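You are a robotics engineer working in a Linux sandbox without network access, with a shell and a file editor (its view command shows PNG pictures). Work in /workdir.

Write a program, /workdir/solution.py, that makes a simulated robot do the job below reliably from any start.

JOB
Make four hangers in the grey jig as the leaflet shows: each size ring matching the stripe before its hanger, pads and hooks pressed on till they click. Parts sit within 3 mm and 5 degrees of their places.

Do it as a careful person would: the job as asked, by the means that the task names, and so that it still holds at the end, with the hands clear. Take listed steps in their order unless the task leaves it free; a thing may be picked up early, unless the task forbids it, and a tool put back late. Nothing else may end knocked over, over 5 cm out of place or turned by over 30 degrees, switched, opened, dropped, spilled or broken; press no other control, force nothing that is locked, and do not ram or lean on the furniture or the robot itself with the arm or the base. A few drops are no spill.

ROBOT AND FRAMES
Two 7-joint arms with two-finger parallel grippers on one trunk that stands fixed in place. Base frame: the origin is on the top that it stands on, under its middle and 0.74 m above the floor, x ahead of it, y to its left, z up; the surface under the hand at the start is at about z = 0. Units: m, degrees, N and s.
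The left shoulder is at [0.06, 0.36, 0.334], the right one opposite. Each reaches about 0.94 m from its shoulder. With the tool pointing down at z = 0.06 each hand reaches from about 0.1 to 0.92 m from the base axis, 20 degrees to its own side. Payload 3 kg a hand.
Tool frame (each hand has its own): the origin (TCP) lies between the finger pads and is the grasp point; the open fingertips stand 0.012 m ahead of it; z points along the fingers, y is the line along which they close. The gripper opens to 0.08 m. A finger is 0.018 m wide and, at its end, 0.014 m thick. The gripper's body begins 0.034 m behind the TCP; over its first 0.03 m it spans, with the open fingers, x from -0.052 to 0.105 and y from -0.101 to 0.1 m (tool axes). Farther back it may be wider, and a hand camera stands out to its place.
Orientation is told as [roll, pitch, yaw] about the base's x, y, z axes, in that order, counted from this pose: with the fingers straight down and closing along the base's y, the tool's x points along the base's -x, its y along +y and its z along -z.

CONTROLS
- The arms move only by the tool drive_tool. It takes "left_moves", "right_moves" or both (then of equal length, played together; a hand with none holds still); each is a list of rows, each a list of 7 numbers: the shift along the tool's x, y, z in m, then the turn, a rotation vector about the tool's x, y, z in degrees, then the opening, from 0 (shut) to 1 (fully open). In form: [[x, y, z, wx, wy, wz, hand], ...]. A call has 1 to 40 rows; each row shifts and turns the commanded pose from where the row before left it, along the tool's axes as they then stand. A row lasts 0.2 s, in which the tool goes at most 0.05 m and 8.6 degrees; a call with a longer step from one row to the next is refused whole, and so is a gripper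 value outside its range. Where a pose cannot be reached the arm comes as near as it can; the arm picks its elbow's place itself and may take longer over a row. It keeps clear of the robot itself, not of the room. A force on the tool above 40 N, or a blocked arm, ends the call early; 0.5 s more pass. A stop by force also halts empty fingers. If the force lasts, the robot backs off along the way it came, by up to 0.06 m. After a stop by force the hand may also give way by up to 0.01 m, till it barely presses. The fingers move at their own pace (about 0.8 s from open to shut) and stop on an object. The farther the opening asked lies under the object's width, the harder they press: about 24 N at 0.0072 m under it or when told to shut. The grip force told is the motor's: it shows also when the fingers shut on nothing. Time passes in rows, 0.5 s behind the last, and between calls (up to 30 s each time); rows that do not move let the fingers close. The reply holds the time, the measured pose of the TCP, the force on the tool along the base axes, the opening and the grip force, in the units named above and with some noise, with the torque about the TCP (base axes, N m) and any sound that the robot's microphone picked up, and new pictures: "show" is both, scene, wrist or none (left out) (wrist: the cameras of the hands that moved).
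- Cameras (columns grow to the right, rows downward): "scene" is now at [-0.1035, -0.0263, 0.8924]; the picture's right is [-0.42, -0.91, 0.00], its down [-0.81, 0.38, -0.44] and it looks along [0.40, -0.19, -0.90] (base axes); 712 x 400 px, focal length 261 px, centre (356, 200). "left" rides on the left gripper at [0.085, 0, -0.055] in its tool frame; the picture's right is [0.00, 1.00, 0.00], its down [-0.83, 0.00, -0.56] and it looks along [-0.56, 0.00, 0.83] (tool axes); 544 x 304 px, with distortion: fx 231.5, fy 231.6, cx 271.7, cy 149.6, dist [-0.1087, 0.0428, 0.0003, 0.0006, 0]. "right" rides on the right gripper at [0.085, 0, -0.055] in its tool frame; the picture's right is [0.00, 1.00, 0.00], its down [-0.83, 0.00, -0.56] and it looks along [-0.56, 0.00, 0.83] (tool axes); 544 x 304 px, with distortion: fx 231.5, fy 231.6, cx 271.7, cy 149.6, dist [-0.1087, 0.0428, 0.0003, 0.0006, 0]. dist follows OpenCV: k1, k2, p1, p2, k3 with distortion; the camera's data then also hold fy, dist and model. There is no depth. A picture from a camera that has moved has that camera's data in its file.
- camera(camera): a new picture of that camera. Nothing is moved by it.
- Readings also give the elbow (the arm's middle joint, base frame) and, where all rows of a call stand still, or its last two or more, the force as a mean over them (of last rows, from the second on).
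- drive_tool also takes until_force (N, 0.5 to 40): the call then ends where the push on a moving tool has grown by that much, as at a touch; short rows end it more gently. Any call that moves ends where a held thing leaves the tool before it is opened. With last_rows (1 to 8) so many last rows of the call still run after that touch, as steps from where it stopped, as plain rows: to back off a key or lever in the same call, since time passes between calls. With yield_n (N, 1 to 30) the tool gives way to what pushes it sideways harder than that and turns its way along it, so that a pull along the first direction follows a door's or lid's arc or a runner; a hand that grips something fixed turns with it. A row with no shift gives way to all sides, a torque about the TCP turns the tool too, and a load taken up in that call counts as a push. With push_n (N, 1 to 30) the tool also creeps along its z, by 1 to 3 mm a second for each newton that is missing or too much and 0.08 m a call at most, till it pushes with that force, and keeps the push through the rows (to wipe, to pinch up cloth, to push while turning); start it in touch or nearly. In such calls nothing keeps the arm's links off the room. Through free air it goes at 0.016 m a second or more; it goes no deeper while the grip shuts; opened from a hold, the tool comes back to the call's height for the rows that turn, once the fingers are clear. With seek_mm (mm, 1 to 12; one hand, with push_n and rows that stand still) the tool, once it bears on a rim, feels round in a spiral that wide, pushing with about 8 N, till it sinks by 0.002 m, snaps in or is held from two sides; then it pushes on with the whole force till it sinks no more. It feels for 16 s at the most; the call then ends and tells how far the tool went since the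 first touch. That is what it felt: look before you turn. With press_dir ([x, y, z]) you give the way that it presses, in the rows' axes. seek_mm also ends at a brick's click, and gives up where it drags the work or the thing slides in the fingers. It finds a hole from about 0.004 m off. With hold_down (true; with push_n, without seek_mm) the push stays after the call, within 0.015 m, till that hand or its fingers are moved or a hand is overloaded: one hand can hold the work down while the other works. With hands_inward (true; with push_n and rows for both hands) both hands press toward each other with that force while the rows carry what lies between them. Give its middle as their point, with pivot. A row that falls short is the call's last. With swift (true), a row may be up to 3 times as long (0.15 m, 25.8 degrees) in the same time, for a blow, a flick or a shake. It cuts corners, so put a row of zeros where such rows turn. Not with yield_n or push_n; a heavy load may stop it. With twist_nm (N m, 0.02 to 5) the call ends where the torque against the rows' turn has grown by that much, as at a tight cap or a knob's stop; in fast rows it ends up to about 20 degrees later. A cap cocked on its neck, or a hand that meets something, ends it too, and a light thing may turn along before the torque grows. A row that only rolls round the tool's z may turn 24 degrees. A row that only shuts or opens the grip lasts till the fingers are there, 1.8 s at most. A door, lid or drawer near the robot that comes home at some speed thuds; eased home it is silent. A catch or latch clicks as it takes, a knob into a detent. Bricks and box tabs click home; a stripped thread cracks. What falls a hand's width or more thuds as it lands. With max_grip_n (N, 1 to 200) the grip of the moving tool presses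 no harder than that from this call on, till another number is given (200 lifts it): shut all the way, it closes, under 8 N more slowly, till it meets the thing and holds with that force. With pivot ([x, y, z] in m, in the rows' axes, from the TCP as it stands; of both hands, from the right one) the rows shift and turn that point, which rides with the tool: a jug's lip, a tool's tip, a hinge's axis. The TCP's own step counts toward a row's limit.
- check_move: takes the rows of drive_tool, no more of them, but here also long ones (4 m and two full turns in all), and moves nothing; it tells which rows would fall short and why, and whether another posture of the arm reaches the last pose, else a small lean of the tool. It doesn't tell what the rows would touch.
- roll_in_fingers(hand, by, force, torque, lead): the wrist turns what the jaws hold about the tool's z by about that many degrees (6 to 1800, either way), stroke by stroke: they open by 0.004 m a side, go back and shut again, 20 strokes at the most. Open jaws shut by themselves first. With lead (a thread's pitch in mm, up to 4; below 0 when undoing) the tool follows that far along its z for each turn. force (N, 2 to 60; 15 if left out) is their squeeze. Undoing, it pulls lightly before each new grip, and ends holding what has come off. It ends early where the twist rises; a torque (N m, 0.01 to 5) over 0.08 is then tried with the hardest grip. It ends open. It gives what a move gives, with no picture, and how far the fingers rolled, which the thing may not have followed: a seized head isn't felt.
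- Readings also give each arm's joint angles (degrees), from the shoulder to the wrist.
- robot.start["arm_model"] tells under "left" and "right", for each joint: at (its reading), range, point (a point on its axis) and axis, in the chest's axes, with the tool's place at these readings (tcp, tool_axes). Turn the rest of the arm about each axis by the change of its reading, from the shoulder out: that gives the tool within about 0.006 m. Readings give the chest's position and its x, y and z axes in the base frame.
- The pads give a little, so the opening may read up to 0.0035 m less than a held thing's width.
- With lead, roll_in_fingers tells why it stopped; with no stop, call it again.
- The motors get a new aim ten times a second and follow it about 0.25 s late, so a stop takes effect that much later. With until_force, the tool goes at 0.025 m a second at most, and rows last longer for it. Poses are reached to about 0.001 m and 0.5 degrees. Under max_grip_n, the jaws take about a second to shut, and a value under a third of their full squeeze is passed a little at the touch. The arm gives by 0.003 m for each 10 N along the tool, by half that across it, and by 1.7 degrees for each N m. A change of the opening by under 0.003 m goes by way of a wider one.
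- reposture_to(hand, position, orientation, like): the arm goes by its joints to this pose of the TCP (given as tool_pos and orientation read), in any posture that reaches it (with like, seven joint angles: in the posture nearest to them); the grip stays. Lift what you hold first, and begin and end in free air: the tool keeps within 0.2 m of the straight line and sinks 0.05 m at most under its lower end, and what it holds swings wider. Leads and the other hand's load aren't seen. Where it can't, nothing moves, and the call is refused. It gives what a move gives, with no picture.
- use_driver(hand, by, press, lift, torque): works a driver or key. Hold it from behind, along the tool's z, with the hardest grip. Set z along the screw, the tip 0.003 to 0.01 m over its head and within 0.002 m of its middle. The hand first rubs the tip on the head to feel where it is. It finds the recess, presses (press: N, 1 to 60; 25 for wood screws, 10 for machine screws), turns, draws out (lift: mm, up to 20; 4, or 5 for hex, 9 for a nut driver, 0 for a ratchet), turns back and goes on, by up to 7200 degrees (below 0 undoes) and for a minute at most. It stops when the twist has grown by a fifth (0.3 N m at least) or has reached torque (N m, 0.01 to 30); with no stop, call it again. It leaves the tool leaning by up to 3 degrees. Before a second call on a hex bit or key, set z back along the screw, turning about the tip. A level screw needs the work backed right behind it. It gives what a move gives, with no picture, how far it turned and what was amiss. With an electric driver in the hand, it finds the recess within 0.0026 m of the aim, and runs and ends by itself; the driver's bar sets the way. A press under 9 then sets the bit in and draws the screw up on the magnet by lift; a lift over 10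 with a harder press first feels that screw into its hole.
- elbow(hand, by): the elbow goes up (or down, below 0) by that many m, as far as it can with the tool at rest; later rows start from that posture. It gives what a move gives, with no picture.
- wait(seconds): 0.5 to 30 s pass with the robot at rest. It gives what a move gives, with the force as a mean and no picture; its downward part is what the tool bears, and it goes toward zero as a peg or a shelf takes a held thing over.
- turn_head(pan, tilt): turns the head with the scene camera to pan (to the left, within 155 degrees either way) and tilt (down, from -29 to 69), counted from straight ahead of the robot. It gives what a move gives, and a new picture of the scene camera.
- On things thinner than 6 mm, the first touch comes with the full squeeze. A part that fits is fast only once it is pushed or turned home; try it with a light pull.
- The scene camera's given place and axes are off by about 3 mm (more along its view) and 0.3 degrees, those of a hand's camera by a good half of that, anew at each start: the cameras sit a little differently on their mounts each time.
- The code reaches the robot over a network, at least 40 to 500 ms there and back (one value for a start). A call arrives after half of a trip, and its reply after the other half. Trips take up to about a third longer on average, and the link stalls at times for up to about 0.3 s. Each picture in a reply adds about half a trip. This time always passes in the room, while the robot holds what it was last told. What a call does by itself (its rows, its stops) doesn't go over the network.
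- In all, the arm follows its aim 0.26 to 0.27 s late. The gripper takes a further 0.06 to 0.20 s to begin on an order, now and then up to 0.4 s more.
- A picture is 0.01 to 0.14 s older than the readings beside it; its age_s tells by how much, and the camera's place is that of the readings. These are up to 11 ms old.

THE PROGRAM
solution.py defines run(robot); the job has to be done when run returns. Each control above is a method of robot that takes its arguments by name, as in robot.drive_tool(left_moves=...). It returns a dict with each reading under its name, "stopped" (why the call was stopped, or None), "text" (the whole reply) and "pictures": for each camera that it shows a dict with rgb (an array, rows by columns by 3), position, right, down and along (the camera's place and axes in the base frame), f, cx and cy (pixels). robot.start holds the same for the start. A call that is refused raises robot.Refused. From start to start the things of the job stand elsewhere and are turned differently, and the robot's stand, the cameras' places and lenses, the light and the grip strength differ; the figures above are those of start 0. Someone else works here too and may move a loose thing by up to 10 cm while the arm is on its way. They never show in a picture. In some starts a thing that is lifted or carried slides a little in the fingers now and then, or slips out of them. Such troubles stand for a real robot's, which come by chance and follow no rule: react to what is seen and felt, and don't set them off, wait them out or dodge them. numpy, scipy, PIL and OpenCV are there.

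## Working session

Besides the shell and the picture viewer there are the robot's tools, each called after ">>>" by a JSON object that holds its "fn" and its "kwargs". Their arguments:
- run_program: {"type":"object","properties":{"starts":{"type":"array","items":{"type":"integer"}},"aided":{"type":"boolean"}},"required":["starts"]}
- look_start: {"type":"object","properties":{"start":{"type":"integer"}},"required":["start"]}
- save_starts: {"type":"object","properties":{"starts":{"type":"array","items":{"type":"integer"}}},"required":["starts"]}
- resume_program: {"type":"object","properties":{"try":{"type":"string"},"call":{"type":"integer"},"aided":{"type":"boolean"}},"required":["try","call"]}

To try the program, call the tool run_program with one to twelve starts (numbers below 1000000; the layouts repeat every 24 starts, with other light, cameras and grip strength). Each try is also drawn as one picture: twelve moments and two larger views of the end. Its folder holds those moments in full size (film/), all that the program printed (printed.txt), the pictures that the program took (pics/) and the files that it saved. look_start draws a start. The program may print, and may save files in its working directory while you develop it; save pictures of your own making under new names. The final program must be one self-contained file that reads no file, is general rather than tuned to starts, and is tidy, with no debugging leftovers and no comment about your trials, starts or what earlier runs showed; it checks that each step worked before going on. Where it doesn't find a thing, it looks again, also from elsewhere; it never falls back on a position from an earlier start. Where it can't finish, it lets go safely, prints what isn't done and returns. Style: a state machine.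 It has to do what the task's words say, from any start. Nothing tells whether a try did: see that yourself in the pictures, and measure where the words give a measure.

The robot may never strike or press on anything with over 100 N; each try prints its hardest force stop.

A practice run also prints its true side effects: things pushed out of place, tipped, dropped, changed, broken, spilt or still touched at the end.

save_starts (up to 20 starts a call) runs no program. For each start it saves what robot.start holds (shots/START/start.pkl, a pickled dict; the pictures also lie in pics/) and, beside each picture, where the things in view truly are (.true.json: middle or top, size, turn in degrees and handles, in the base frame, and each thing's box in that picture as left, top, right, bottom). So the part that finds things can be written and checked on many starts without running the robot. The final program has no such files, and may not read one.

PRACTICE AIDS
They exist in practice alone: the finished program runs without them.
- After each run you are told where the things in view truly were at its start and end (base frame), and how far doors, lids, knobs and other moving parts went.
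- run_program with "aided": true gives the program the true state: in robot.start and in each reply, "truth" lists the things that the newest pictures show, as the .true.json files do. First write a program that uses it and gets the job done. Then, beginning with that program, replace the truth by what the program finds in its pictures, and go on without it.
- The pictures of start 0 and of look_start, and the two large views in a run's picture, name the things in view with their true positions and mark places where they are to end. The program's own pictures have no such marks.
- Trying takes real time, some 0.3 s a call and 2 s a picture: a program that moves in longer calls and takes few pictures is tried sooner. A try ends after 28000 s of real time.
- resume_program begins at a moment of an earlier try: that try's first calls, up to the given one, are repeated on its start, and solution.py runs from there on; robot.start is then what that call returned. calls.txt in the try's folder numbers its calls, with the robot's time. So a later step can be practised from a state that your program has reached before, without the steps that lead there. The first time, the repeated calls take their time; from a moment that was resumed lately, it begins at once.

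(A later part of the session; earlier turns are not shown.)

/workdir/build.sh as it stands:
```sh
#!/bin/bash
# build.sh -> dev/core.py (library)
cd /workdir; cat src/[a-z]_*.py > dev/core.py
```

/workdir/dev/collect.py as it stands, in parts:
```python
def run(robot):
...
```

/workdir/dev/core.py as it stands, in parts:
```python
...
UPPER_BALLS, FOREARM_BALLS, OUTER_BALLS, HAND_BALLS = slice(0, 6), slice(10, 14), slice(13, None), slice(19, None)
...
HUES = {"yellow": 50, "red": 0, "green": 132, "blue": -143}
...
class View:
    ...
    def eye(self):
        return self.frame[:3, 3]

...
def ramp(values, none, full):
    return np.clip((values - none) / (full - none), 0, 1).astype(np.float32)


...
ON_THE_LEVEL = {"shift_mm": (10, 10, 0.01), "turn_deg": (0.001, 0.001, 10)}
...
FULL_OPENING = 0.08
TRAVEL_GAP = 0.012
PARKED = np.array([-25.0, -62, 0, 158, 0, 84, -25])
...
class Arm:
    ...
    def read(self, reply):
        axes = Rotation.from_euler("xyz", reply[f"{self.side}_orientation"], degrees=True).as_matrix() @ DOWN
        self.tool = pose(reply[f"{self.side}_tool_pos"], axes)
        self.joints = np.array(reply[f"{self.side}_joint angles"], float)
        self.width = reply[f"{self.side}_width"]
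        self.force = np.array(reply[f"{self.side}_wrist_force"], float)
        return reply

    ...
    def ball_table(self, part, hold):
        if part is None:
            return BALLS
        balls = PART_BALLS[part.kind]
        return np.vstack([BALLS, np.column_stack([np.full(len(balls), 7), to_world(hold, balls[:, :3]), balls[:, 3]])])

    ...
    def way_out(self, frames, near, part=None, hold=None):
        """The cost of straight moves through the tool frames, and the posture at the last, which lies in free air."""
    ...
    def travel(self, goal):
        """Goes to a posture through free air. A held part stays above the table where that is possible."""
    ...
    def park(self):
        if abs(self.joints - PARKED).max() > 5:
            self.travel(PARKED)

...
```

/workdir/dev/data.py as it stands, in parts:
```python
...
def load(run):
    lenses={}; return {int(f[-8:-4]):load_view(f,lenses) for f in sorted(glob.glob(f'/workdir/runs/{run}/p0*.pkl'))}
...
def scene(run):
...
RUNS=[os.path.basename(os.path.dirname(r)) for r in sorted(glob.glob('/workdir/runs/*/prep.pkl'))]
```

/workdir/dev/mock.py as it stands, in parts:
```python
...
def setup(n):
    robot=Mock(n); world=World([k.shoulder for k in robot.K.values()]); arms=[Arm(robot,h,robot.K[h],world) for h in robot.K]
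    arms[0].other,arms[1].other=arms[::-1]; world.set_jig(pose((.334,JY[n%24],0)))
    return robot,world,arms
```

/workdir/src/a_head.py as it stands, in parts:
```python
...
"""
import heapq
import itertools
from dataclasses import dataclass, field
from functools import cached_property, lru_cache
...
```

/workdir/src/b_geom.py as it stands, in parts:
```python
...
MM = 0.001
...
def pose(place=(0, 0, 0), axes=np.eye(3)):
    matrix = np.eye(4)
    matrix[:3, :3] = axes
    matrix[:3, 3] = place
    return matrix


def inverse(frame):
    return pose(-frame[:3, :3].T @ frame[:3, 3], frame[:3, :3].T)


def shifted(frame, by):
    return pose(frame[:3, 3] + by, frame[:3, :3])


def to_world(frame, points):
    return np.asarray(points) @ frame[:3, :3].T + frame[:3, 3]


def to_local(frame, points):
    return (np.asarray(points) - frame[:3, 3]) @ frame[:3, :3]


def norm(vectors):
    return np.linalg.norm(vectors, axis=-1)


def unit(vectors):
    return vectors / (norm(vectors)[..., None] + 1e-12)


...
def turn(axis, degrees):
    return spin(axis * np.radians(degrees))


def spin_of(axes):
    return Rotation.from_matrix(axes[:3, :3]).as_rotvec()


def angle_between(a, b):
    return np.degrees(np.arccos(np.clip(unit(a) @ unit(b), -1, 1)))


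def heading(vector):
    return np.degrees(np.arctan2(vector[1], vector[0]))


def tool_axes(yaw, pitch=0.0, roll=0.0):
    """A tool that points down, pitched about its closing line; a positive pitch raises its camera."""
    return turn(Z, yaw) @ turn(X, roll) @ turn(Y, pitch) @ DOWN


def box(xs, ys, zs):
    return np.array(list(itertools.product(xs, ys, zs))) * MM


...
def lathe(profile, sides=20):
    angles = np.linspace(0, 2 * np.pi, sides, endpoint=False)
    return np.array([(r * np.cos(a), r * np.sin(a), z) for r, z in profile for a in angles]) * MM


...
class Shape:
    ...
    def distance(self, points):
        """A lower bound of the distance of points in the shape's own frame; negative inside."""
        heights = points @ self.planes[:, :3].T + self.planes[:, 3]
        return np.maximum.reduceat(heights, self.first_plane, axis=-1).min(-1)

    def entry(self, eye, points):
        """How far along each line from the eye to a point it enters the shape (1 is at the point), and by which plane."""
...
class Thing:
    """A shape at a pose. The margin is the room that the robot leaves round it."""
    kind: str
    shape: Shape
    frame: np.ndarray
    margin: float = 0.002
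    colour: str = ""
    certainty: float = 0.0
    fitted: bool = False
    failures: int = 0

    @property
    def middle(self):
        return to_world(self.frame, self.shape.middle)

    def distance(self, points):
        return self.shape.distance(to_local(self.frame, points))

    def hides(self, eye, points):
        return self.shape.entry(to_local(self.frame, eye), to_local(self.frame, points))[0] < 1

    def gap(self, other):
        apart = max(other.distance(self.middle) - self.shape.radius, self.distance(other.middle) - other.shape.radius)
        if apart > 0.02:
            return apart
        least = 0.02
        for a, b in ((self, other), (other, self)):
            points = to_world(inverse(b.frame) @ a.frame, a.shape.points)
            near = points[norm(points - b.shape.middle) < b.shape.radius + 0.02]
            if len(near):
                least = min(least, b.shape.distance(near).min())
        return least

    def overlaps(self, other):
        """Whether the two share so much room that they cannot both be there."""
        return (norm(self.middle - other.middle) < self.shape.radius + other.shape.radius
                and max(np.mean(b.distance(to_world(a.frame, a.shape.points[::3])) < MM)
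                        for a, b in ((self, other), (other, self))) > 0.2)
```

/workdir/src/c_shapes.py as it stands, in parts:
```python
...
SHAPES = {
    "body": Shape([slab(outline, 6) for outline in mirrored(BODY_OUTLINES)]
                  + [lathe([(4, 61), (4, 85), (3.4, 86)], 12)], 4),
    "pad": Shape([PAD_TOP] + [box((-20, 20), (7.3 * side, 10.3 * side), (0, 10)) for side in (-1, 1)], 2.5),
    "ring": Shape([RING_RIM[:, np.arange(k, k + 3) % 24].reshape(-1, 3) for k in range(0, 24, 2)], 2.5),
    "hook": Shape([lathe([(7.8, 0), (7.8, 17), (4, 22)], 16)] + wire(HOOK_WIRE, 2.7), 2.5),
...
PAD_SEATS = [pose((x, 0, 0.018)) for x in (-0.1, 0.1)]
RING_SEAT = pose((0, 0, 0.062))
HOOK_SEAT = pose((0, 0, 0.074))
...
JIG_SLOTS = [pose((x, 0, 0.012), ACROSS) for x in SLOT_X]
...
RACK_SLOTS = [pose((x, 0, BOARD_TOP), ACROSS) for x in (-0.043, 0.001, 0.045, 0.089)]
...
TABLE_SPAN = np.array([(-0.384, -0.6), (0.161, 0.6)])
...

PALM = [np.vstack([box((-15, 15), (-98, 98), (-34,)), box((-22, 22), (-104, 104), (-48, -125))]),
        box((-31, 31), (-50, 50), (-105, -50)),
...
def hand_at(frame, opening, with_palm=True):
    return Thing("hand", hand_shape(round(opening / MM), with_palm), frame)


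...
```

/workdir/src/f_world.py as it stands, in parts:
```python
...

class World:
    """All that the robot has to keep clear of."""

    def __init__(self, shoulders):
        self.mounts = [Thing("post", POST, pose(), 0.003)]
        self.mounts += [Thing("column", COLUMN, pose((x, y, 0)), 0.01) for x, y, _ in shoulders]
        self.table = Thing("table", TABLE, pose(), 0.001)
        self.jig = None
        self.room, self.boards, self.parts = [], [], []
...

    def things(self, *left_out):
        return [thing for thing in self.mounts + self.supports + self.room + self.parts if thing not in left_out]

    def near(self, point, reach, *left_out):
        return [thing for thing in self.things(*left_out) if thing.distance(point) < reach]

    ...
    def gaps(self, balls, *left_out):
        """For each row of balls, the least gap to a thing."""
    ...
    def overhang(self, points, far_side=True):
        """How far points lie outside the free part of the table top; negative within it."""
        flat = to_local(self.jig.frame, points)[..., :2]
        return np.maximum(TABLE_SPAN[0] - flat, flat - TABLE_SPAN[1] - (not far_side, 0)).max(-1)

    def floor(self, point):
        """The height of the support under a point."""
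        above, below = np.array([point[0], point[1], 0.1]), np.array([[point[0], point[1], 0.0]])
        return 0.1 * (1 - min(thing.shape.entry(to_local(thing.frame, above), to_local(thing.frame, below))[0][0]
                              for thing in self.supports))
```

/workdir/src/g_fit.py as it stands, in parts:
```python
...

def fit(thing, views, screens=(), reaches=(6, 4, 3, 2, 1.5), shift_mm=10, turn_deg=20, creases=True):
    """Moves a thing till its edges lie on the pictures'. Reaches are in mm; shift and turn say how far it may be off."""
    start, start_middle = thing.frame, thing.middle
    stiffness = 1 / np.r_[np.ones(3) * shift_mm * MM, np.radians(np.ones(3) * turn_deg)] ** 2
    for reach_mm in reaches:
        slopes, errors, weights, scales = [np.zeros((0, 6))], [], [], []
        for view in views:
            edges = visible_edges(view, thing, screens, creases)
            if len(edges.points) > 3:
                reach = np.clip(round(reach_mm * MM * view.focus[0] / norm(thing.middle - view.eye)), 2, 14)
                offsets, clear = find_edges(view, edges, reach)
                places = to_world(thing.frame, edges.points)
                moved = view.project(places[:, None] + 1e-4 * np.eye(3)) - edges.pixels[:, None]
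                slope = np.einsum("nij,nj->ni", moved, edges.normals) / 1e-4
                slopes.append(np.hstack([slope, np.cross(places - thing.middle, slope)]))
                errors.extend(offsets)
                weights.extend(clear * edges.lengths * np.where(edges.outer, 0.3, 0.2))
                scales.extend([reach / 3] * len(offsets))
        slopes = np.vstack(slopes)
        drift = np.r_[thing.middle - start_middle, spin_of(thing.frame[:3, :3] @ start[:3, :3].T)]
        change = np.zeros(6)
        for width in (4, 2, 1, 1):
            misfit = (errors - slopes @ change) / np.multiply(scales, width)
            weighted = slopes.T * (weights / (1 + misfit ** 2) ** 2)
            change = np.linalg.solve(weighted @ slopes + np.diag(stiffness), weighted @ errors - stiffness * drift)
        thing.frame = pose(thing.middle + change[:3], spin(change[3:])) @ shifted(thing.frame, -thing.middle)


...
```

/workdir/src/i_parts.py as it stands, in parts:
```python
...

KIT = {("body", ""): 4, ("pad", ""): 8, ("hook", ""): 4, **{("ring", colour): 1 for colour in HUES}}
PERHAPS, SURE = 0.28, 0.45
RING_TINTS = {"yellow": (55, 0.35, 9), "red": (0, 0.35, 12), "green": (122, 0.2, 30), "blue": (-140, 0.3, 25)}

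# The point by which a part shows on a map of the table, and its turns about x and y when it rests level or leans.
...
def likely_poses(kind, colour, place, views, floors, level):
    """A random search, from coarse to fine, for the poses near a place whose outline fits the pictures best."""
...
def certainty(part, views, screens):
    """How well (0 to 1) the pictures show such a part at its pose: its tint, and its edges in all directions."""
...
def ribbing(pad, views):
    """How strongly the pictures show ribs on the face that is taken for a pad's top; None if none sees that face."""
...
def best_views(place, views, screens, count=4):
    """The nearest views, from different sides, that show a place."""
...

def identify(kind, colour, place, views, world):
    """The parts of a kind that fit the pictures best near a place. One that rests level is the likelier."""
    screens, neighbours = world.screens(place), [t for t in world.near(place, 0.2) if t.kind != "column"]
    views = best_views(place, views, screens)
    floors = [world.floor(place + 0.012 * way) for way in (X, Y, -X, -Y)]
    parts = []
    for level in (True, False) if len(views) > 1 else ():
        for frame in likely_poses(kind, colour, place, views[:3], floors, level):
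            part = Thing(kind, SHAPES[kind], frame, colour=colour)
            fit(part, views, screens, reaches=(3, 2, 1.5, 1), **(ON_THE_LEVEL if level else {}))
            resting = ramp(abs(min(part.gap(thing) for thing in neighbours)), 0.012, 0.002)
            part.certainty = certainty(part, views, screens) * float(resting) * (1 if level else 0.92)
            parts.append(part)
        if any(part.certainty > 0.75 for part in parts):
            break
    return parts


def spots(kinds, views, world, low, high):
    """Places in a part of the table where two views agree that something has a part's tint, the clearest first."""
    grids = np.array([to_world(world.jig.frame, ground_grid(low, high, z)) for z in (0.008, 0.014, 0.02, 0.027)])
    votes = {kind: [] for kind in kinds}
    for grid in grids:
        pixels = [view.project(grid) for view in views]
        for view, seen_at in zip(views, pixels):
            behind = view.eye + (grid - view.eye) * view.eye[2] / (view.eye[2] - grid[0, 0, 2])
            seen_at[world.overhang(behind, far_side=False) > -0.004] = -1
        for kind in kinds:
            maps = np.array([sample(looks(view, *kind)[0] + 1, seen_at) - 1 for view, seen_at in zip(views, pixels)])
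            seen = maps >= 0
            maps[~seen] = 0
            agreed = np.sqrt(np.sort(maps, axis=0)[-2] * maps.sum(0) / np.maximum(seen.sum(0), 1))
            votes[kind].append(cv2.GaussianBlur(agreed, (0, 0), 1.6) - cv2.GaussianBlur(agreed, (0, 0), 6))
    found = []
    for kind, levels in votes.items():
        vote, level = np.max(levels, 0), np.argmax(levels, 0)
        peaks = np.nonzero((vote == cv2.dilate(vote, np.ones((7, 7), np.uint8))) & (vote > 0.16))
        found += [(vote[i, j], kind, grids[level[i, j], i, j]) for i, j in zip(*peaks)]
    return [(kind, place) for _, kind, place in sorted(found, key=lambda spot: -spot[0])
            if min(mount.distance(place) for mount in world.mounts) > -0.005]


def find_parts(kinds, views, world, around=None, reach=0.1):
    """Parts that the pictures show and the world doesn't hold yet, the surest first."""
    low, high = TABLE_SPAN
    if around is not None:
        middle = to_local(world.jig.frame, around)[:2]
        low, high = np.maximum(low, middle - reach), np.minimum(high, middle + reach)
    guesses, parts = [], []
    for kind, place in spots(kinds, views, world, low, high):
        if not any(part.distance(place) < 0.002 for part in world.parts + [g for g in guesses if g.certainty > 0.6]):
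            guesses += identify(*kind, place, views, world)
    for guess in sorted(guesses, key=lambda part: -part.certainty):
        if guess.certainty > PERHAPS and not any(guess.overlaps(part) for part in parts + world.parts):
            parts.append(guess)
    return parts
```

```bash
cd /workdir && python - <<'E'
p='src/i_parts.py'; s=open(p).read()
a=s.index('def identify('); b=s.index('def spots(')
s=s[:a]+'''def right_way_up(pad, views, screens):
    """A pad's outline is much the same on each of its four long faces; its ribs tell them apart."""
    middle = pose(pad.shape.middle)
    rolled = [replace(pad, frame=pad.frame @ middle @ pose(axes=turn(X, roll)) @ inverse(middle)) for roll in (0, 90, 180, 270)]
    ribs = [ribbing(guess, views) for guess in rolled]
    clearest = max([0.02] + [value for value in ribs if value])
    merits = [certainty(guess, views, screens) + 0.12 * (guess.tilt < 45) + (value / clearest - 0.5 if value else 0) * 0.6
              for guess, value in zip(rolled, ribs)]
    return rolled[np.argmax(merits)]


def judge(part, views, world, level):
    """Fits a guess to the pictures and rates it. It has to rest on something, and likelier does so level."""
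    screens = world.screens(part.middle)
    fit(part, views, screens, reaches=(3, 2, 1.5, 1), **(ON_THE_LEVEL if level else {}))
    gap = min(part.gap(thing) for thing in world.near(part.middle, 0.2) if thing.kind != "column")
    part.certainty = certainty(part, views, screens) * float(ramp(abs(gap), 0.012, 0.002)) * (1 if level else 0.92)
    return part


def identify(kind, colour, place, views, world):
    """The parts of a kind that fit the pictures best near a place."""
    views = best_views(place, views, world.screens(place))
    floors = world.floor(place + 0.012 * np.array([X, Y, -X, -Y]))
    parts = []
    for level in (True, False):
        if len(views) > 1 and not any(part.certainty > 0.72 for part in parts):
            parts += [judge(Thing(kind, SHAPES[kind], frame, colour=colour), views, world, level)
                      for frame in likely_poses(kind, colour, place, views[:3], floors, level)]
    return parts


'''+s[b:]
a=s.index('def find_parts(')
s=s[:a]+'''def admit(guesses, views, world):
    """Adds the surest guesses to the world, as far as the kit has such parts."""
    for guess in sorted(guesses, key=lambda part: -part.certainty):
        least = SURE if guess.kind == "body" or world.jig.distance(guess.middle) < 0.01 else PERHAPS
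        if (guess.certainty > least and world.missing(guess.name) and world.overhang(guess.middle) < 0
                and not any(guess.overlaps(part) for part in world.parts)):
            if guess.kind == "pad":
                screens = world.screens(guess.middle)
                guess = right_way_up(guess, best_views(guess.middle, views, screens, 6), screens)
            world.parts.append(guess)


def update_parts(world, views, around=None, reach=0.12):
    """Replaces what is known of the loose parts, on the whole table or round a place, by what the views show."""
    low, high = TABLE_SPAN
    expected = [part for part in world.parts if not part.fitted]
    if around is None:
        expected += [Thing("body", SHAPES["body"], board.frame @ slot)
                     for board in world.boards if board.kind == "rack" for slot in RACK_SLOTS]
    else:
        middle = to_local(world.jig.frame, around)[:2]
        low, high = np.maximum(low, middle - reach), np.minimum(high, middle + reach)
        expected = [part for part in expected if norm(part.middle - around) < reach]
    sights = {part: best_views(part.top, views, world.screens(part.middle, part)) for part in expected}
    in_sight = [part for part in expected if len(sights[part]) > 1]
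    guesses = []
    for part in in_sight:
        others = world.without(*(known for known in world.parts if known.overlaps(part)))
        guesses += [judge(replace(part), sights[part], others, level) for level in {part.tilt < 0.1, False}]
    world.parts = [part for part in world.parts if part not in in_sight]
    admit([guess for guess in guesses if guess.kind == "body"], views, world)
    for name, place in spots([name for name in KIT if world.missing(name)], views, world, low, high):
        if not any(part.distance(place) < 0.002 for part in world.parts + [g for g in guesses if g.certainty > 0.62]):
            guesses += identify(*name, place, views, world)
    admit(guesses, views, world)


'''
s=s.replace('''KIT = {("body", ""): 4, ("pad", ""): 8, ("hook", ""): 4, **{("ring", colour): 1 for colour in HUES}}\n''','')
open(p,'w').write(s)

p='src/a_head.py'; s=open(p).read()
s=s.replace('import heapq','import copy\nimport heapq').replace('import dataclass, field','import dataclass, field, replace'); open(p,'w').write(s)

p='src/b_geom.py'; s=open(p).read()
s=s.replace('''    failures: int = 0

    @property
    def middle(self):
        return to_world(self.frame, self.shape.middle)
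''','''
    @property
    def name(self):
        return self.kind, self.colour

    @property
    def middle(self):
        return to_world(self.frame, self.shape.middle)

    @property
    def top(self):
        return np.r_[self.middle[:2], to_world(self.frame, self.shape.corners)[:, 2].max()]

    @property
    def bottom(self):
        return to_world(self.frame, self.shape.corners)[:, 2].min()

    @property
    def tilt(self):
        return angle_between(self.frame[:3, 2], Z)
''')
open(p,'w').write(s)

p='src/f_world.py'; s=open(p).read()
s=s.replace('''class World:''','''KIT = {("body", ""): 4, ("pad", ""): 8, ("hook", ""): 4, **{("ring", colour): 1 for colour in HUES}}


class World:''')
s=s.replace('''    def things(self, *left_out):''','''    def missing(self, name):
        """How many such parts of the kit have not been found."""
        return KIT[name] - sum(part.name == name for part in self.parts)

    def without(self, *parts):
        world = copy.copy(self)
        world.parts = [part for part in self.parts if part not in parts]
        return world

    def things(self, *left_out):''')
a=s.index('    def floor(')
s=s[:a]+'''    def floor(self, points):
        """The heights of the supports under points."""
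        above, below = 100 * Z, points * (1, 1, 0)
        return 100 * (1 - np.min([thing.shape.entry(to_local(thing.frame, above), to_local(thing.frame, below))[0]
                                  for thing in self.supports], axis=0))

    def free_spots(self, part, count=3):
        """Level places with the most room round them, not far from a part."""
        xs, ys = (np.arange(low + 0.07, high - 0.07, 0.02) for low, high in TABLE_SPAN.T)
        spots = to_world(self.jig.frame, [(x, y, 0) for x in xs for y in ys])
        spots[:, 2] = self.floor(spots)
        level = spots[:, 2] < 0.01
        for offset in lathe([(14, 0), (28, 0), (part.shape.radius / MM + 12, 0)], 10):
            level &= abs(self.floor(spots + offset) - spots[:, 2]) < MM
        spots = spots[level]
        rooms = [thing.distance(spots + 0.015 * Z) / (0.13 if thing.top[2] > 0.035 else 0.06)
                 for thing in self.things(part, *self.supports)]
        costs = norm(spots - part.middle) - np.minimum(np.min(rooms, axis=0), 1)
        chosen = []
        for spot in spots[np.argsort(costs)]:
            if len(chosen) < count and all(norm(spot - other) > 0.08 for other in chosen):
                chosen.append(spot)
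        return chosen


'''
open(p,'w').write(s)

p='src/g_fit.py'; s=open(p).read()
s=s.replace('''def fit(thing, views, screens=(), reaches=(6, 4, 3, 2, 1.5), shift_mm=10, turn_deg=20, creases=True):
    """Moves a thing till its edges lie on the pictures'. Reaches are in mm; shift and turn say how far it may be off."""
    start, start_middle = thing.frame, thing.middle
    stiffness = 1 / np.r_[np.ones(3) * shift_mm * MM, np.radians(np.ones(3) * turn_deg)] ** 2
''','''def fit(thing, views, screens=(), reaches=(6, 4, 3, 2, 1.5), shift_mm=10, turn_deg=20, axes=np.eye(3), creases=True):
    """Moves a thing till its edges lie on the pictures'.

    Edges are sought within each reach (mm) in turn. Shift and turn say how far the thing may be off, by the given axes.
    """
    start, start_middle = thing.frame, thing.middle
    scaled = np.kron(np.eye(2), axes) / np.r_[np.ones(3) * shift_mm * MM, np.radians(np.ones(3) * turn_deg)]
    stiffness = scaled @ scaled.T
''')
s=s.replace("np.diag(stiffness), weighted @ errors - stiffness * drift","stiffness, weighted @ errors - stiffness @ drift")
open(p,'w').write(s)
E
cat > src/n_plan.py <<'E'
# ------------------------------------------------------------------------------------------------ grasp planning

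PITCHES = (0, -12, 12, -24, 24, -35, 35, 44, 52)
STEEPEST = 56
CARRY_HEIGHT = 0.085
TURNS_IN_SEAT = {"body": (0, 180), "pad": (0, 180), "ring": range(0, 360, 30), "hook": (0,)}


@dataclass(eq=False)
class Seat:
    """The place of one part: in the jig, or on the body in another seat."""
    label: str
    name: tuple
    place: np.ndarray
    under: "Seat" = None
    part: Thing = None

    @property
    def frame(self):
        return self.under.part.frame @ self.place if self.under else self.place


@dataclass
class Grasp:
    """The tool's frame on a part, the part's frame in the tool's, and its width there. A rough grasp may turn the part."""
    cost: float
    tool: np.ndarray
    hold: np.ndarray
    width: float
    rough: bool


@dataclass
class Approach:
    """Tool frames from a contact out to free air, the opening of the empty hand, and the posture at the outer end."""
    cost: float
    frames: list
    opening: float
    posture: np.ndarray
    seat: Seat = None


def grips(part):
    """Where a part can be gripped, in its own frame: cost, point, closing line, width, and whether only roughly."""
    up = part.frame[2, :3]
    level = unit(np.cross(Z, up + 1e-3 * X))
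    diameters = [turn(Z, angle) @ level for angle in range(0, 180, 15)]
    found = {"body": [(0, 55, Y, 12), (3, 76, X, 8)],
             "pad": [(0, 11, Y, 20.6), (1, 11, X, 40), (2, 9, Z, 18)],
             "ring": [(0, 6, line, 22) for line in diameters] + [(2, 6, Z, 12)],
             "hook": [(0, 61, Y, 5.4), (1, 67, Y, 5.4)] + [(2, 12, line, 15.6) for line in diameters]}[part.kind]
    for cost, height, line, width in found:
        yield cost, height * MM * Z, line, width * MM, False
    if part.kind != "body":
        point = 0.063 * Z if part.kind == "hook" and part.tilt < 60 else np.array(ROUGH_POINTS[part.kind])
        between = part.shape.points[norm(part.shape.points - point) < 0.026]
        for angle in range(0, 180, 15):
            line = turn(Z, angle)[:, 0] @ part.frame[:3, :3]
            yield 5, point, line, 2 * abs((between - point) @ line).max(), True


ROUGH_POINTS = {"pad": (0, 0, 0.009), "ring": (0, 0, 0.006), "hook": (0, 0, 0.05)}


def grasps(part):
    """Ways to take a part, the best first. The fingertips stay above its foot, both as it lies and when set upright."""
    found = []
    sides_up = [part.frame] + [part.frame @ pose(2 * part.shape.middle, turn(X, 180))] * (part.kind == "ring")
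    for (cost, point, line, width, rough), side in itertools.product(grips(part), (1, -1)):
        point, line = to_world(part.frame, point), side * part.frame[:3, :3] @ line
        if abs(line[2]) > 0.7:
            continue
        ahead = unit(np.cross(line, -Z))
        straight = np.column_stack([ahead, line, np.cross(ahead, line)])
        inward = -part.frame[:3, 2] @ straight
        for pitch in PITCHES + (np.degrees(np.arctan(inward[0] / (inward[2] + 1e-9))),) * (2 < part.tilt < 178):
            axes = straight @ turn(Y, pitch)
            frame = min(sides_up, key=lambda option: option[:3, 2] @ axes[:, 2])
            slant = angle_between(-axes[:, 2], frame[:3, 2])
            place, corners = point.copy(), to_world(frame, part.shape.corners)
            for up in [Z] + [frame[:3, 2]] * bool(slant < STEEPEST and not rough):
                tips = place @ up + (FINGERTIP @ axes.T @ up).min()
                place += up * max(0, (corners @ up).min() + 1.5 * MM - tips)
            lean = angle_between(-axes[:, 2], Z)
            for lift in (0, 2, 4.5, 7):
                tool = pose(place + lift * MM * Z, axes)
                across, _, deep = to_local(tool, point)
                if abs(across) < 0.0085 and deep < 0.0112 and lean < STEEPEST:
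                    price = cost + (lean / 40) ** 2 + (min(slant, STEEPEST) / 35) ** 2 + lift / 5 + 400 * max(0, deep - 0.009)
                    found.append(Grasp(price, tool, inverse(tool) @ frame, width, rough))
    return sorted(found, key=lambda grasp: grasp.cost)


def passes(mover, frames, things, touching=False):
    """Whether a thing that rides on the tool keeps clear of others. One that starts in touch must only come no nearer."""
    places = [place for a, b in zip(frames, frames[1:])
              for place in np.linspace(a[:3, 3], b[:3, 3], int(norm(b[:3, 3] - a[:3, 3]) / 0.012) + 2)]
    for thing in things:
        least, safe_till = None, -1
        for place in places:
            gone = norm(place - places[0])
            if gone > safe_till:
                gap = replace(mover, frame=shifted(mover.frame, place - places[0])).gap(thing)
                if least is None:
                    least = min(gap - 1.5 * MM, thing.margin) if touching else thing.margin
                if gap < least:
                    return False
                safe_till = gone + 0.7 * (gap - least)
    return True


def approach(arm, world, part, grasp, tool, near, seat=None):
    """A way between free air and a tool frame, both for the empty hand and for the hand with the part; or None."""
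    there = replace(part, frame=tool @ grasp.hold, margin=MM)
    things = sorted(world.near(tool[:3, 3], 0.2, part), key=lambda thing: thing.distance(tool[:3, 3]))
    if not passes(hand_at(tool, grasp.width + 0.005), [tool, tool], things + [there]):
        return None
    balls = arm.ball_table(part, grasp.hold)[HAND_BALLS]
    upward = unit(Z - tool[:3, 1] * tool[2, 1])
    for way in [seat.frame[:3, 2]] if seat else [upward, -tool[:3, 2]]:
        frames = [tool, shifted(tool, 0.035 * way)]
        lowest = max(CARRY_HEIGHT - there.bottom - 0.035 * way[2], 0.005)
        hovers = [shifted(frames[1], (lowest + rise) * Z) for rise in (0, 0.02, 0.045, 0.08, 0.12)]
        frames += [hover for hover in hovers if TRAVEL_GAP + 0.003 <
                   world.gaps(np.column_stack([to_world(hover, balls[:, 1:4]), balls[:, 4]]), part)][:1]
        if len(frames) < 3 or not passes(there, frames, [t for t in things if not (seat and t.gap(there) < MM)], True):
            continue
        for cost, play in ((0, 0.008), (0.7, 0.0045), (1, 0.019), (2, 0.0025)):
            opening = grasp.width + 2 * play
            if opening < FULL_OPENING and passes(hand_at(tool, opening), frames, things + [there]):
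                effort, posture = arm.way_out(frames, near, part, grasp.hold)
                return None if posture is None else Approach(cost + effort / 3, frames, opening, posture, seat)
    return None


def goals(part, grasp, seats, spots):
    """Tool frames, with their cost and seat, that put a held part into one of the seats or down on one of the spots."""
    slant = angle_between(grasp.hold[:3, 2], -Z)
    rightable = slant < STEEPEST and not (grasp.rough and slant > 3 and part.kind == "hook")
    found = [(0.1 * rank, seat.frame @ pose(axes=turn(Z, yaw)) @ inverse(grasp.hold), seat)
             for rank, seat in enumerate(seats) for yaw in TURNS_IN_SEAT[part.kind] if rightable and not grasp.rough]
    stances = [grasp.hold[:3, :3].T] * bool(rightable) + [tool_axes(0, pitch) for pitch in (0, -33, 25, 50)]
    for (rank, spot), stance in itertools.product(enumerate(spots), stances):
        held = replace(part, frame=pose(axes=stance) @ grasp.hold)
        height = -min(held.bottom, hand_at(pose(axes=stance), grasp.width + 0.016, False).bottom - 1.2 * MM)
        if part.kind in ("pad", "ring"):
            cost = held.tilt / 20 + 3 * (held.tilt > 30)
        else:
            cost = 0 if held.tilt < 1 and height + held.bottom < MM else 6 + abs(held.tilt - 93) / 15
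        cost += rank / 2 + (height + held.bottom) / 0.004
        found += [(cost, pose(spot + height * Z, turn(Z, yaw) @ stance), None) for yaw in range(0, 360, 45)]
    return found


def plan_placing(arm, world, part, grasp, seats, spots, near, limit=np.inf):
    """The cheapest approach that puts a held part into a seat or down on a spot; or None."""
    here = arm.kinematics.tool(near)
    options = [(cost + norm(spin_of(inverse(here) @ tool)) / 5, tool, seat) for cost, tool, seat in goals(part, grasp, seats, spots)]
    best = None
    for cost, tool, seat in sorted(options, key=lambda option: option[0])[:40]:
        if cost + 1.2 > limit:
            break
        placing = approach(arm, world, part, grasp, tool, near, seat)
        if placing and cost + placing.cost < limit:
            best = replace(placing, cost=cost + placing.cost)
            limit = best.cost
    return best


def plan_transfer(arms, world, part, seats, spots):
    """The arm, the grasp and the two approaches that bring a part into a seat or onto a spot most easily; or None."""
    best, limit = None, 30
    for grasp in grasps(part):
        for rank, arm in enumerate(arms):
            least = grasp.cost + rank + min((goal[0] for goal in goals(part, grasp, seats, spots[:1])), default=np.inf)
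            picking = least + 2.6 < limit and approach(arm, world, part, grasp, grasp.tool, arm.joints)
            if picking:
                spent = grasp.cost + rank + picking.cost
                placing = plan_placing(arm, world, part, grasp, seats, spots, picking.posture, limit - spent)
                if placing:
                    best, limit = (arm, grasp, picking, placing), spent + placing.cost
    return best


E
python - <<'E'
p='/workdir/src/c_shapes.py'; s=open(p).read()
s=s.replace('PALM = [','FINGERTIP = box((-9, 9), (0,), (12,))\nPALM = ['); open(p,'w').write(s)
E
cat > dev/t17.py <<'E'
from data import *
from mock import *
import sys
from multiprocessing import Pool
def work(run):
    out=[]; n=int(run.split('start')[1]); f=f'/tmp/w{run}.pkl'
    w,sv,cl=scene(run); t0=time.time()
    if os.path.exists(f) and 'new' not in sys.argv: w.parts=[Thing(k,SHAPES[k],fr,colour=c) for k,c,fr in pickle.load(open(f,'rb'))]
    else:
        update_parts(w,sv); out.append(f"survey {time.time()-t0:.0f}s missing {[k for k in KIT if w.missing(k)]}")
        for p,vs in cl.items(): update_parts(w,vs+sv,np.array(p),.04)
        pickle.dump([(p.kind,p.colour,p.frame) for p in w.parts],open(f,'wb'))
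    robot,_,arms=setup(n)
    for a in arms: a.world=w; a.joints=PARKED.copy(); robot.q[a.side]=PARKED.copy()
    B=[Seat('',('body',''),w.jig.frame@s) for s in JIG_SLOTS][::-1]
    S=B+[Seat('',('pad',''),s,b) for b in B for s in PAD_SEATS]+[Seat('',('ring',c),RING_SEAT,b) for b,c in zip(B[::-1],HUES)]+[Seat('',('hook',''),HOOK_SEAT,b) for b in B]
    for kind in SHAPES:
        todo=sorted([p for p in w.parts if p.kind==kind],key=lambda p:round(min(p.tilt,180-p.tilt)/40)); tries=0
        while todo and tries<16:
            p=todo.pop(0); tries+=1; t0=time.time(); A=sorted(arms,key=lambda a:abs(norm((p.middle-a.kinematics.shoulder)[:2])-.4))
            plan=plan_transfer(A,w,p,[s for s in S if not s.part and s.name==p.name],[]) or plan_transfer(A,w,p,[],w.free_spots(p))
            dt=time.time()-t0; d=f"{kind}{p.middle.round(2)[:2]}t{p.tilt:.0f}"
            if not plan: out.append(f"NONE {d} {dt:.0f}s"); continue
            a,g,pi,pl=plan
            try:
                a.other.park(); a.travel(pi.posture); a.held,a.hold=p,g.hold; a.travel(pl.posture)
            except Trouble as e: out.append(str(e))
            a.held=None; p.frame=pl.frames[0]@g.hold
            lean=[angle_between(x.frames[0][:3,2],-Z) for x in(pi,pl)]
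            if not pl.seat or max(lean)>30 or dt>3: out.append(f"{d} {a.side[0]} w{g.width*1000:.0f}+{(pi.opening-g.width)*500:.0f}{'R'*g.rough} {lean[0]:.0f}/{lean[1]:.0f} {'' if pl.seat else f'stage{p.tilt:.0f}'} {dt:.0f}s")
            if not pl.seat:
                if p.tilt<35: p.frame=pose(p.middle*(1,1,0)+w.floor(p.middle[None])*Z,turn(Z,heading(p.frame[:,0])))
                todo.insert(0,p)
    return f"{n}: "+' | '.join(out)
if __name__=='__main__':
    cv2.setNumThreads(1); R=[r for r in RUNS if len(sys.argv)<3 or r.split('start')[1] in sys.argv]
    for o in Pool(2).imap(work,R): print(o,flush=True)
E
./build.sh; cd dev; export OMP_NUM_THREADS=1 OPENBLAS_NUM_THREADS=1; time timeout 550 python t17.py new
```

```text
multiprocessing.pool.RemoteTraceback: 
"""
Traceback (most recent call last):
  File "/workdir/dev/t17.py", line 21, in work
    plan=plan_transfer(A,w,p,[s for s in S if not s.part and s.name==p.name],[]) or plan_transfer(A,w,p,[],w.free_spots(p))
         ~~~~~~~~~~~~~^^^^^^^^^^^^^^^^^^^^^^^^^^^^^^^^^^^^^^^^^^^^^^^^^^^^^^^^^^
  File "/workdir/dev/core.py", line 1442, in plan_transfer
    for grasp in grasps(part):
                 ~~~~~~^^^^^^
  File "/workdir/dev/core.py", line 1345, in grasps
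    for pitch in PITCHES + (np.degrees(np.arctan(inward[0] / (inward[2] + 1e-9))),) * (2 < part.tilt < 178):
                           ~~~~~~~~~~~~~~~~~~~~~~~~~~~~~~~~~~~~~~~~~~~~~~~~~~~~~~~~~^~~~~~~~~~~~~~~~~~~~~~~
TypeError: can't multiply sequence by non-int of type 'numpy.bool'
"""

The above exception was the direct cause of the following exception:

Traceback (most recent call last):
  File "/workdir/dev/t17.py", line 37, in <module>
    for o in Pool(2).imap(work,R): print(o,flush=True)
             ~~~~~~~~~~~~^^^^^^^^
TypeError: can't multiply sequence by non-int of type 'numpy.bool'

real	0m59.517s
user	1m54.691s
sys	0m1.708s
```

```bash
cd /workdir && sed -i 's/    return np.degrees(np.arccos(np.clip(unit(a) @ unit(b), -1, 1)))/    return float(np.degrees(np.arccos(np.clip(unit(a) @ unit(b), -1, 1))))/' src/b_geom.py && sed -i 's/^            if not pl.seat:$/            if pl.seat: pl.seat.part=p; p.frame=pl.seat.frame\n            else:/' dev/t17.py && ./build.sh; cd dev; export OMP_NUM_THREADS=1 OPENBLAS_NUM_THREADS=1; time timeout 550 python t17.py
```

```text
multiprocessing.pool.RemoteTraceback: 
"""
Traceback (most recent call last):
  File "/workdir/dev/t17.py", line 21, in work
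    plan=plan_transfer(A,w,p,[s for s in S if not s.part and s.name==p.name],[]) or plan_transfer(A,w,p,[],w.free_spots(p))
         ~~~~~~~~~~~~~^^^^^^^^^^^^^^^^^^^^^^^^^^^^^^^^^^^^^^^^^^^^^^^^^^^^^^^^^^
  File "/workdir/dev/core.py", line 1444, in plan_transfer
    least = grasp.cost + rank + min((goal[0] for goal in goals(part, grasp, seats, spots[:1])), default=np.inf)
                                                         ~~~~~^^^^^^^^^^^^^^^^^^^^^^^^^^^^^^^
  File "/workdir/dev/core.py", line 1409, in goals
    found = [(0.1 * rank, seat.frame @ pose(axes=turn(Z, yaw)) @ inverse(grasp.hold), seat)
                          ^^^^^^^^^^
  File "/workdir/dev/core.py", line 1289, in frame
    return self.under.part.frame @ self.place if self.under else self.place
           ^^^^^^^^^^^^^^^^^^^^^
AttributeError: 'NoneType' object has no attribute 'frame'
"""

The above exception was the direct cause of the following exception:

Traceback (most recent call last):
  File "/workdir/dev/t17.py", line 38, in <module>
    for o in Pool(2).imap(work,R): print(o,flush=True)
             ~~~~~~~~~~~~^^^^^^^^
AttributeError: 'NoneType' object has no attribute 'frame'

real	0m1.363s
user	0m2.078s
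sys	0m0.157s
```

```bash
cd /workdir/dev; export OMP_NUM_THREADS=1 OPENBLAS_NUM_THREADS=1; cat > t18.py <<'E'
from data import *
from mock import *
def ws(run):
    n=int(run.split('start')[1]); w,sv,cl=scene(run); w.parts=[Thing(k,SHAPES[k],fr,colour=c) for k,c,fr in pickle.load(open(f'/tmp/w{run}.pkl','rb'))]
    robot,_,arms=setup(n)
    for a in arms: a.world=w; a.joints=PARKED.copy(); robot.q[a.side]=PARKED.copy()
    return w,arms,sv,cl
if __name__=='__main__':
    for run in RUNS:
        P=pickle.load(open(f'/tmp/w{run}.pkl','rb')); print(run,[sum(k==kk for kk,_,_ in P) for k in SHAPES],[round(angle_between(f[:3,2],Z)) for k,c,f in sorted(P,key=lambda p:p[0])])
    w,arms,sv,cl=ws(RUNS[0]); p=w.parts[0]; G=grasps(p); print(p.kind,len(G)); g=G[0]; print(g)
    h=hand_at(g.tool,g.width+.005); print([(t.kind,round(h.gap(t),4)) for t in w.near(p.middle,.2)])
E
python t18.py
```

```text
012_start8 [2, 7, 4, 3] [0, 0, 0, 76, 0, 0, 0, 0, 0, 0, 0, 0, 0, 0, 0, 0]
013_start0 [2, 8, 4, 4] [0, 0, 0, 0, 0, 0, 0, 0, 0, 0, 0, 0, 0, 0, 0, 0, 0, 27]Traceback (most recent call last):
  File "/workdir/dev/t18.py", line 10, in <module>
    P=pickle.load(open(f'/tmp/w{run}.pkl','rb')); print(run,[sum(k==kk for kk,_,_ in P) for k in SHAPES],[round(angle_between(f[:3,2],Z)) for k,c,f in sorted(P,key=lambda p:p[0])])
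                  ~~~~^^^^^^^^^^^^^^^^^^^^^^^^^
FileNotFoundError: [Errno 2] No such file or directory: '/tmp/w013_start1.pkl'
```

```bash
cd /workdir/dev; export OMP_NUM_THREADS=1 OPENBLAS_NUM_THREADS=1; cat > t19.py <<'E'
from data import *
for run in RUNS[:5]:
    w,sv,cl=scene(run); B=[Thing('body',SHAPES['body'],w.boards[0].frame@f) for f in RACK_SLOTS]+[Thing('body',SHAPES['body'],w.jig.frame@f) for f in JIG_SLOTS[:2]]; o=[]
    for b in B:
        vs=best_views(b.top,sv,w.screens(b.middle)); w.parts=[]
        a=judge(replace(b),vs,w,True); w.parts=[q for q in B[:4] if q is not b]; c=judge(replace(b),vs,w,True); f=judge(replace(b),vs,w,False)
        o.append(f"{a.certainty:.2f} {c.certainty:.2f} {f.certainty:.2f} t{f.tilt:.1f} d{norm(c.middle-b.middle)*1000:.1f}")
    print(run,' | '.join(o))
E
python t19.py
```

```text
012_start8 0.39 0.39 0.36 t0.3 d0.3 | 0.51 0.51 0.48 t0.2 d0.3 | 0.49 0.49 0.47 t0.3 d0.6 | 0.41 0.41 0.35 t0.5 d1.2 | 0.05 0.05 0.05 t2.6 d2.3 | 0.04 0.04 0.04 t2.1 d2.3
013_start0 0.37 0.37 0.33 t0.1 d0.1 | 0.46 0.46 0.46 t0.3 d0.4 | 0.45 0.45 0.43 t0.3 d0.5 | 0.40 0.40 0.38 t0.4 d0.8 | 0.06 0.06 0.05 t2.9 d3.4 | 0.05 0.05 0.05 t3.9 d2.4
013_start1 0.37 0.37 0.35 t0.1 d0.8 | 0.52 0.52 0.51 t0.2 d0.8 | 0.50 0.50 0.47 t0.4 d1.1 | 0.43 0.43 0.38 t0.1 d1.6 | 0.07 0.07 0.05 t4.2 d3.0 | 0.06 0.06 0.06 t0.9 d1.9
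013_start15 0.35 0.35 0.33 t0.1 d1.2 | 0.53 0.53 0.54 t0.2 d1.1 | 0.48 0.48 0.44 t0.3 d0.9 | 0.41 0.41 0.39 t0.4 d0.8 | 0.07 0.07 0.11 t3.7 d3.2 | 0.05 0.05 0.05 t0.9 d2.0
013_start16 0.41 0.41 0.36 t0.1 d0.4 | 0.52 0.52 0.49 t0.2 d0.4 | 0.51 0.51 0.46 t0.3 d0.6 | 0.39 0.39 0.38 t0.6 d0.5 | 0.05 0.05 0.04 t4.0 d3.2 | 0.05 0.05 0.04 t1.1 d2.4
```

```bash
cd /workdir && python - <<'E'
p='src/i_parts.py'; s=open(p).read()
s=s.replace('''def admit(guesses, views, world):''','''def admit(guesses, views, world, enough=PERHAPS):''')
s=s.replace('''        least = SURE if guess.kind == "body" or world.jig.distance(guess.middle) < 0.01 else PERHAPS\n''','''        least = SURE if guess.kind != "body" and world.jig.distance(guess.middle) < 0.012 else enough\n''')
s=s.replace('''if guess.kind == "body"], views, world)''','''if guess.kind == "body"], views, world, 0.22)''')
open(p,'w').write(s)
E
./build.sh; cd dev; export OMP_NUM_THREADS=1 OPENBLAS_NUM_THREADS=1; time timeout 570 python t17.py new
```

```text
8: survey 22s missing [('hook', '')] | NONE pad[ 0.36 -0.58]t0 4s | pad[ 0.47 -0.53]t0 r w33+8R 12/12 stage0 3s | ring[0.26 0.42]t0 l w22+8 12/12  3s | ring[0.25 0.34]t0 r w22+8 12/12  4s | the left arm has no free path | hook[ 0.47 -0.3 ]t0 l w16+19 44/44  2s | hook[ 0.37 -0.55]t76 r w16+8 44/32  1s
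0: survey 21s missing [] | the left arm has no free path | pad[ 0.18 -0.31]t0 l w26+8R 24/24 stage0 4s | the left arm has no free path | pad[ 0.43 -0.55]t0 r w40+8 24/24 stage0 3s | pad[ 0.16 -0.44]t0 r w21+8 44/44  1s | the right arm has no free path | ring[0.21 0.27]t27 r w22+8 18/36  1s | the right arm has no free path | hook[ 0.48 -0.47]t0 r w36+8R 0/0 stage0 7s
1: survey 26s missing [] | body[0.3  0.45]t0 l w12+8 35/35  2s | pad[ 0.13 -0.21]t0 l w40+8 24/24 stage0 4s | pad[ 0.17 -0.05]t0 l w21+8 35/35  1s | pad[ 0.45 -0.25]t25 r w21+8 14/37  0s | pad[ 0.45 -0.04]t90 r w40+8 12/33 stage69 1s | pad[ 0.34 -0.09]t69 r w40+8 35/34 stage0 3s | ring[0.11 0.51]t0 l w22+8 12/12  4s | the left arm has no free path | hook[ 0.15 -0.25]t0 l w16+19 35/35  3s
15: survey 24s missing [] | body[0.29 0.45]t0 l w12+8 35/35  2s | pad[0.17 0.04]t0 r w40+8 12/12 stage0 3s | pad[ 0.45 -0.23]t33 r w40+8 1/33 stage0 3s | pad[ 0.46 -0.31]t21 r w48+8R 12/33 stage11 3s | ring[0.22 0.46]t0 l w22+8 12/12  5s | ring[0.22 0.38]t0 l w22+8 12/12  3s | hook[ 0.18 -0.2 ]t96 l w16+4 12/25 stage83 1s | the right arm has no free path | hook[ 0.14 -0.17]t83 r w16+8 35/48 stage0 3s | the left arm has no free path
16: survey 24s missing [] | pad[ 0.4  -0.28]t3 r w40+8 12/15 stage0 6s | pad[ 0.3  -0.53]t90 r w40+8 52/33 stage5 2s | NONE ring[0.48 0.28]t0 3s | the left arm has no free path | hook[ 0.19 -0.34]t0 l w5+8 52/52  3s | hook[ 0.14 -0.54]t96 r w16+8 52/44  0s | the right arm has no free path | hook[ 0.18 -0.44]t96 r w16+8 44/50 stage90 2s | the right arm has no free path | hook[ 0.16 -0.53]t90 r w16+8 44/50 stage84 4s | hook[ 0.14 -0.55]t84 r w39+8R 35/50 stage1 5s
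19: survey 25s missing [] | pad[ 0.39 -0.55]t0 r w40+8 12/12 stage0 2s | pad[ 0.18 -0.37]t0 l w39+8R 44/44 stage0 4s | pad[ 0.26 -0.43]t0 r w21+8 35/35  2s | the right arm has no free path | pad[ 0.18 -0.17]t3 l w40+8 0/3 stage0 2s | pad[ 0.14 -0.13]t0 l w40+8 0/0 stage0 3s | pad[ 0.14 -0.13]t0 l w40+8 0/0 stage0 3s | pad[ 0.14 -0.13]t0 l w40+8 0/0 stage0 3s | pad[ 0.14 -0.13]t0 l w40+8 0/0 stage0 3s | pad[ 0.14 -0.13]t0 l w40+8 0/0 stage0 3s | pad[ 0.14 -0.13]t0 l w40+8 0/0 stage0 3s | the left arm has no free path | hook[ 0.16 -0.25]t0 l w25+8R 24/25 stage49 19s | the left arm has no free path | hook[ 0.1  -0.19]t49 l w5+8 35/19  0s | hook[ 0.44 -0.6 ]t87 r w16+8 24/33 stage96 2s | hook[ 0.3  -0.57]t96 r w16+8 12/0 stage84 1s | hook[ 0.3  -0.69]t84 r w16+8 52/32  1s
21: survey 22s missing [] | body[0.3  0.44]t0 l w12+8 35/35  2s | pad[ 0.41 -0.15]t0 r w40+8 12/12 stage0 3s | NONE pad[ 0.19 -0.34]t0 4s | pad[ 0.46 -0.05]t22 r w47+8R 0/0 stage22 3s | the right arm has no free path | ring[0.17 0.38]t0 r w22+8 44/44  1s | ring[0.21 0.51]t0 l w22+8 35/35  1s | ring[0.48 0.52]t35 l w22+8 24/33 stage26 4s
22: survey 22s missing [] | pad[ 0.06 -0.24]t0 l w21+8 44/44  1s | pad[ 0.46 -0.2 ]t0 r w38+8R 12/12 stage0 2s | pad[ 0.2  -0.23]t90 l w40+8 44/33 stage13 2s | NONE ring[0.49 0.4 ]t91 3s | NONE hook[ 0.48 -0.29]t0 5s | hook[ 0.18 -0.33]t96 l w16+8 12/33 stage75 1s | hook[ 0.26 -0.33]t75 l w16+8 12/0 stage87 3s | hook[ 0.26 -0.25]t87 l w16+8 0/0 stage87 2s | hook[ 0.26 -0.25]t87 l w16+8 0/0 stage87 2s | hook[ 0.26 -0.25]t87 l w16+8 0/0 stage87 2s | hook[ 0.26 -0.25]t87 l w16+8 0/0 stage87 2s | hook[ 0.26 -0.25]t87 l w16+8 0/0 stage87 2s | hook[ 0.26 -0.25]t87 l w16+8 0/0 stage87 2s | hook[ 0.26 -0.25]t87 l w16+8 0/0 stage87 2s | hook[ 0.26 -0.25]t87 l w16+8 0/0 stage87 2s | hook[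 0.26 -0.25]t87 l w16+8 0/0 stage87 2s | hook[ 0.26 -0.25]t87 l w16+8 0/0 stage87 2s | hook[ 0.26 -0.25]t87 l w16+8 0/0 stage87 2s
3: survey 22s missing [] | pad[ 0.45 -0.44]t16 r w40+8R 0/16 stage0 4s | pad[ 0.14 -0.21]t3 l w40+5 12/9 stage0 3s | the left arm has no free path | NONE hook[ 0.48 -0.58]t0 6s | hook[ 0.28 -0.64]t96 r w16+8 52/44  0s
4: survey 19s missing [('pad', '')] | the left arm has no free path | pad[ 0.18 -0.24]t0 l w40+8 12/12 stage0 2s | pad[ 0.42 -0.44]t0 r w29+8R 0/0 stage0 2s | pad[ 0.45 -0.57]t31 r w40+8 0/31 stage0 2s | the left arm has no free path | pad[ 0.2  -0.44]t90 l w40+5 44/25 stage109 3s | the left arm has no free path | pad[ 0.1  -0.15]t109 l w40+8 24/33 stage52 2s | the left arm has no free path | pad[ 0.1  -0.15]t52 l w40+8 24/28 stage0 3s | the left arm has no free path | hook[ 0.18 -0.49]t0 r w5+8 35/35  1s
5: survey 20s missing [] | pad[ 0.2  -0.26]t23 l w40+8 12/35 stage0 2s | ring[0.18 0.39]t0 r w22+8 44/44  1s | NONE ring[0.49 0.35]t91 3s | hook[ 0.18 -0.4 ]t96 r w39+8R 44/50 stage102 4s | hook[ 0.22 -0.47]t102 r w16+8 44/50 stage108 4s | hook[ 0.26 -0.47]t108 r w16+8 52/50 stage106 5s | hook[ 0.28 -0.47]t106 r w16+8 35/33 stage104 3s | hook[ 0.3  -0.47]t104 r w16+8 24/33 stage113 2s | hook[ 0.32 -0.47]t113 r w16+8 24/33 stage122 3s | hook[ 0.32 -0.47]t122 r w16+8 24/25 stage123 6s | hook[ 0.32 -0.47]t123 r w16+8 24/25 stage124 5s | hook[ 0.32 -0.47]t124 r w16+8 24/25 stage125 5s | hook[ 0.32 -0.47]t125 r w16+8 24/25 stage126 6s | hook[ 0.32 -0.47]t126 r w16+8 37/33 stage91 6s | hook[ 0.3  -0.45]t91 r w16+8 35/25 stage101 4s | hook[ 0.28 -0.45]t101 r w16+8 19/25 stage88 3s
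6: survey 20s missing [] | pad[ 0.17 -0.34]t0 l w44+8R 44/44 stage0 3s | pad[ 0.46 -0.54]t0 r w21+8 35/35  0s | pad[ 0.06 -0.5 ]t0 r w40+8 44/44 stage0 3s | pad[ 0.06 -0.59]t0 r w21+8 35/35  1s | pad[ 0.21 -0.25]t22 l w40+8 12/34 stage0 3s | ring[0.23 0.4 ]t0 r w22+8 35/35  1s | the left arm has no free path | ring[0.16 0.39]t0 l w22+8 44/44  1s | the right arm has no free path | hook[ 0.19 -0.4 ]t0 r w16+8 44/44 stage0 8s | hook[ 0.47 -0.4 ]t53 r w16+8 0/50 stage103 4s | hook[ 0.31 -0.41]t103 r w16+8 24/25 stage104 3s | hook[ 0.32 -0.41]t104 r w16+8 24/25 stage105 3s | hook[ 0.32 -0.41]t105 r w16+8 24/25 stage106 3s | hook[ 0.32 -0.41]t106 r w16+8 24/25 stage107 3s | hook[ 0.32 -0.41]t107 r w16+8 24/25 stage108 3s | hook[ 0.32 -0.41]t108 r w16+8 24/25 stage109 3s | hook[ 0.32 -0.41]t109 r w16+8 24/25 stage110 3s | hook[ 0.32 -0.41]t110 r w16+8 24/25 stage111 3s | hook[ 0.32 -0.41]t111 r w16+8 24/25 stage112 4s | hook[ 0.32 -0.41]t112 r w16+8 24/25 stage113 4s | hook[ 0.32 -0.41]t113 r w16+8 24/25 stage114 4s
9: survey 22s missing [] | pad[0.16 0.03]t0 r w41+8R 0/0 stage0 3s | pad[ 0.42 -0.14]t0 r w40+8 24/24 stage0 3s | NONE pad[ 0.47 -0.22]t0 2s | ring[0.21 0.23]t36 r w22+8 9/35  1s | ring[0.21 0.31]t32 r w22+8 14/43  1s | hook[ 0.48 -0.35]t0 r w36+8R 0/0 stage0 8s
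real	7m25.836s
user	14m11.217s
sys	0m0.658s
```

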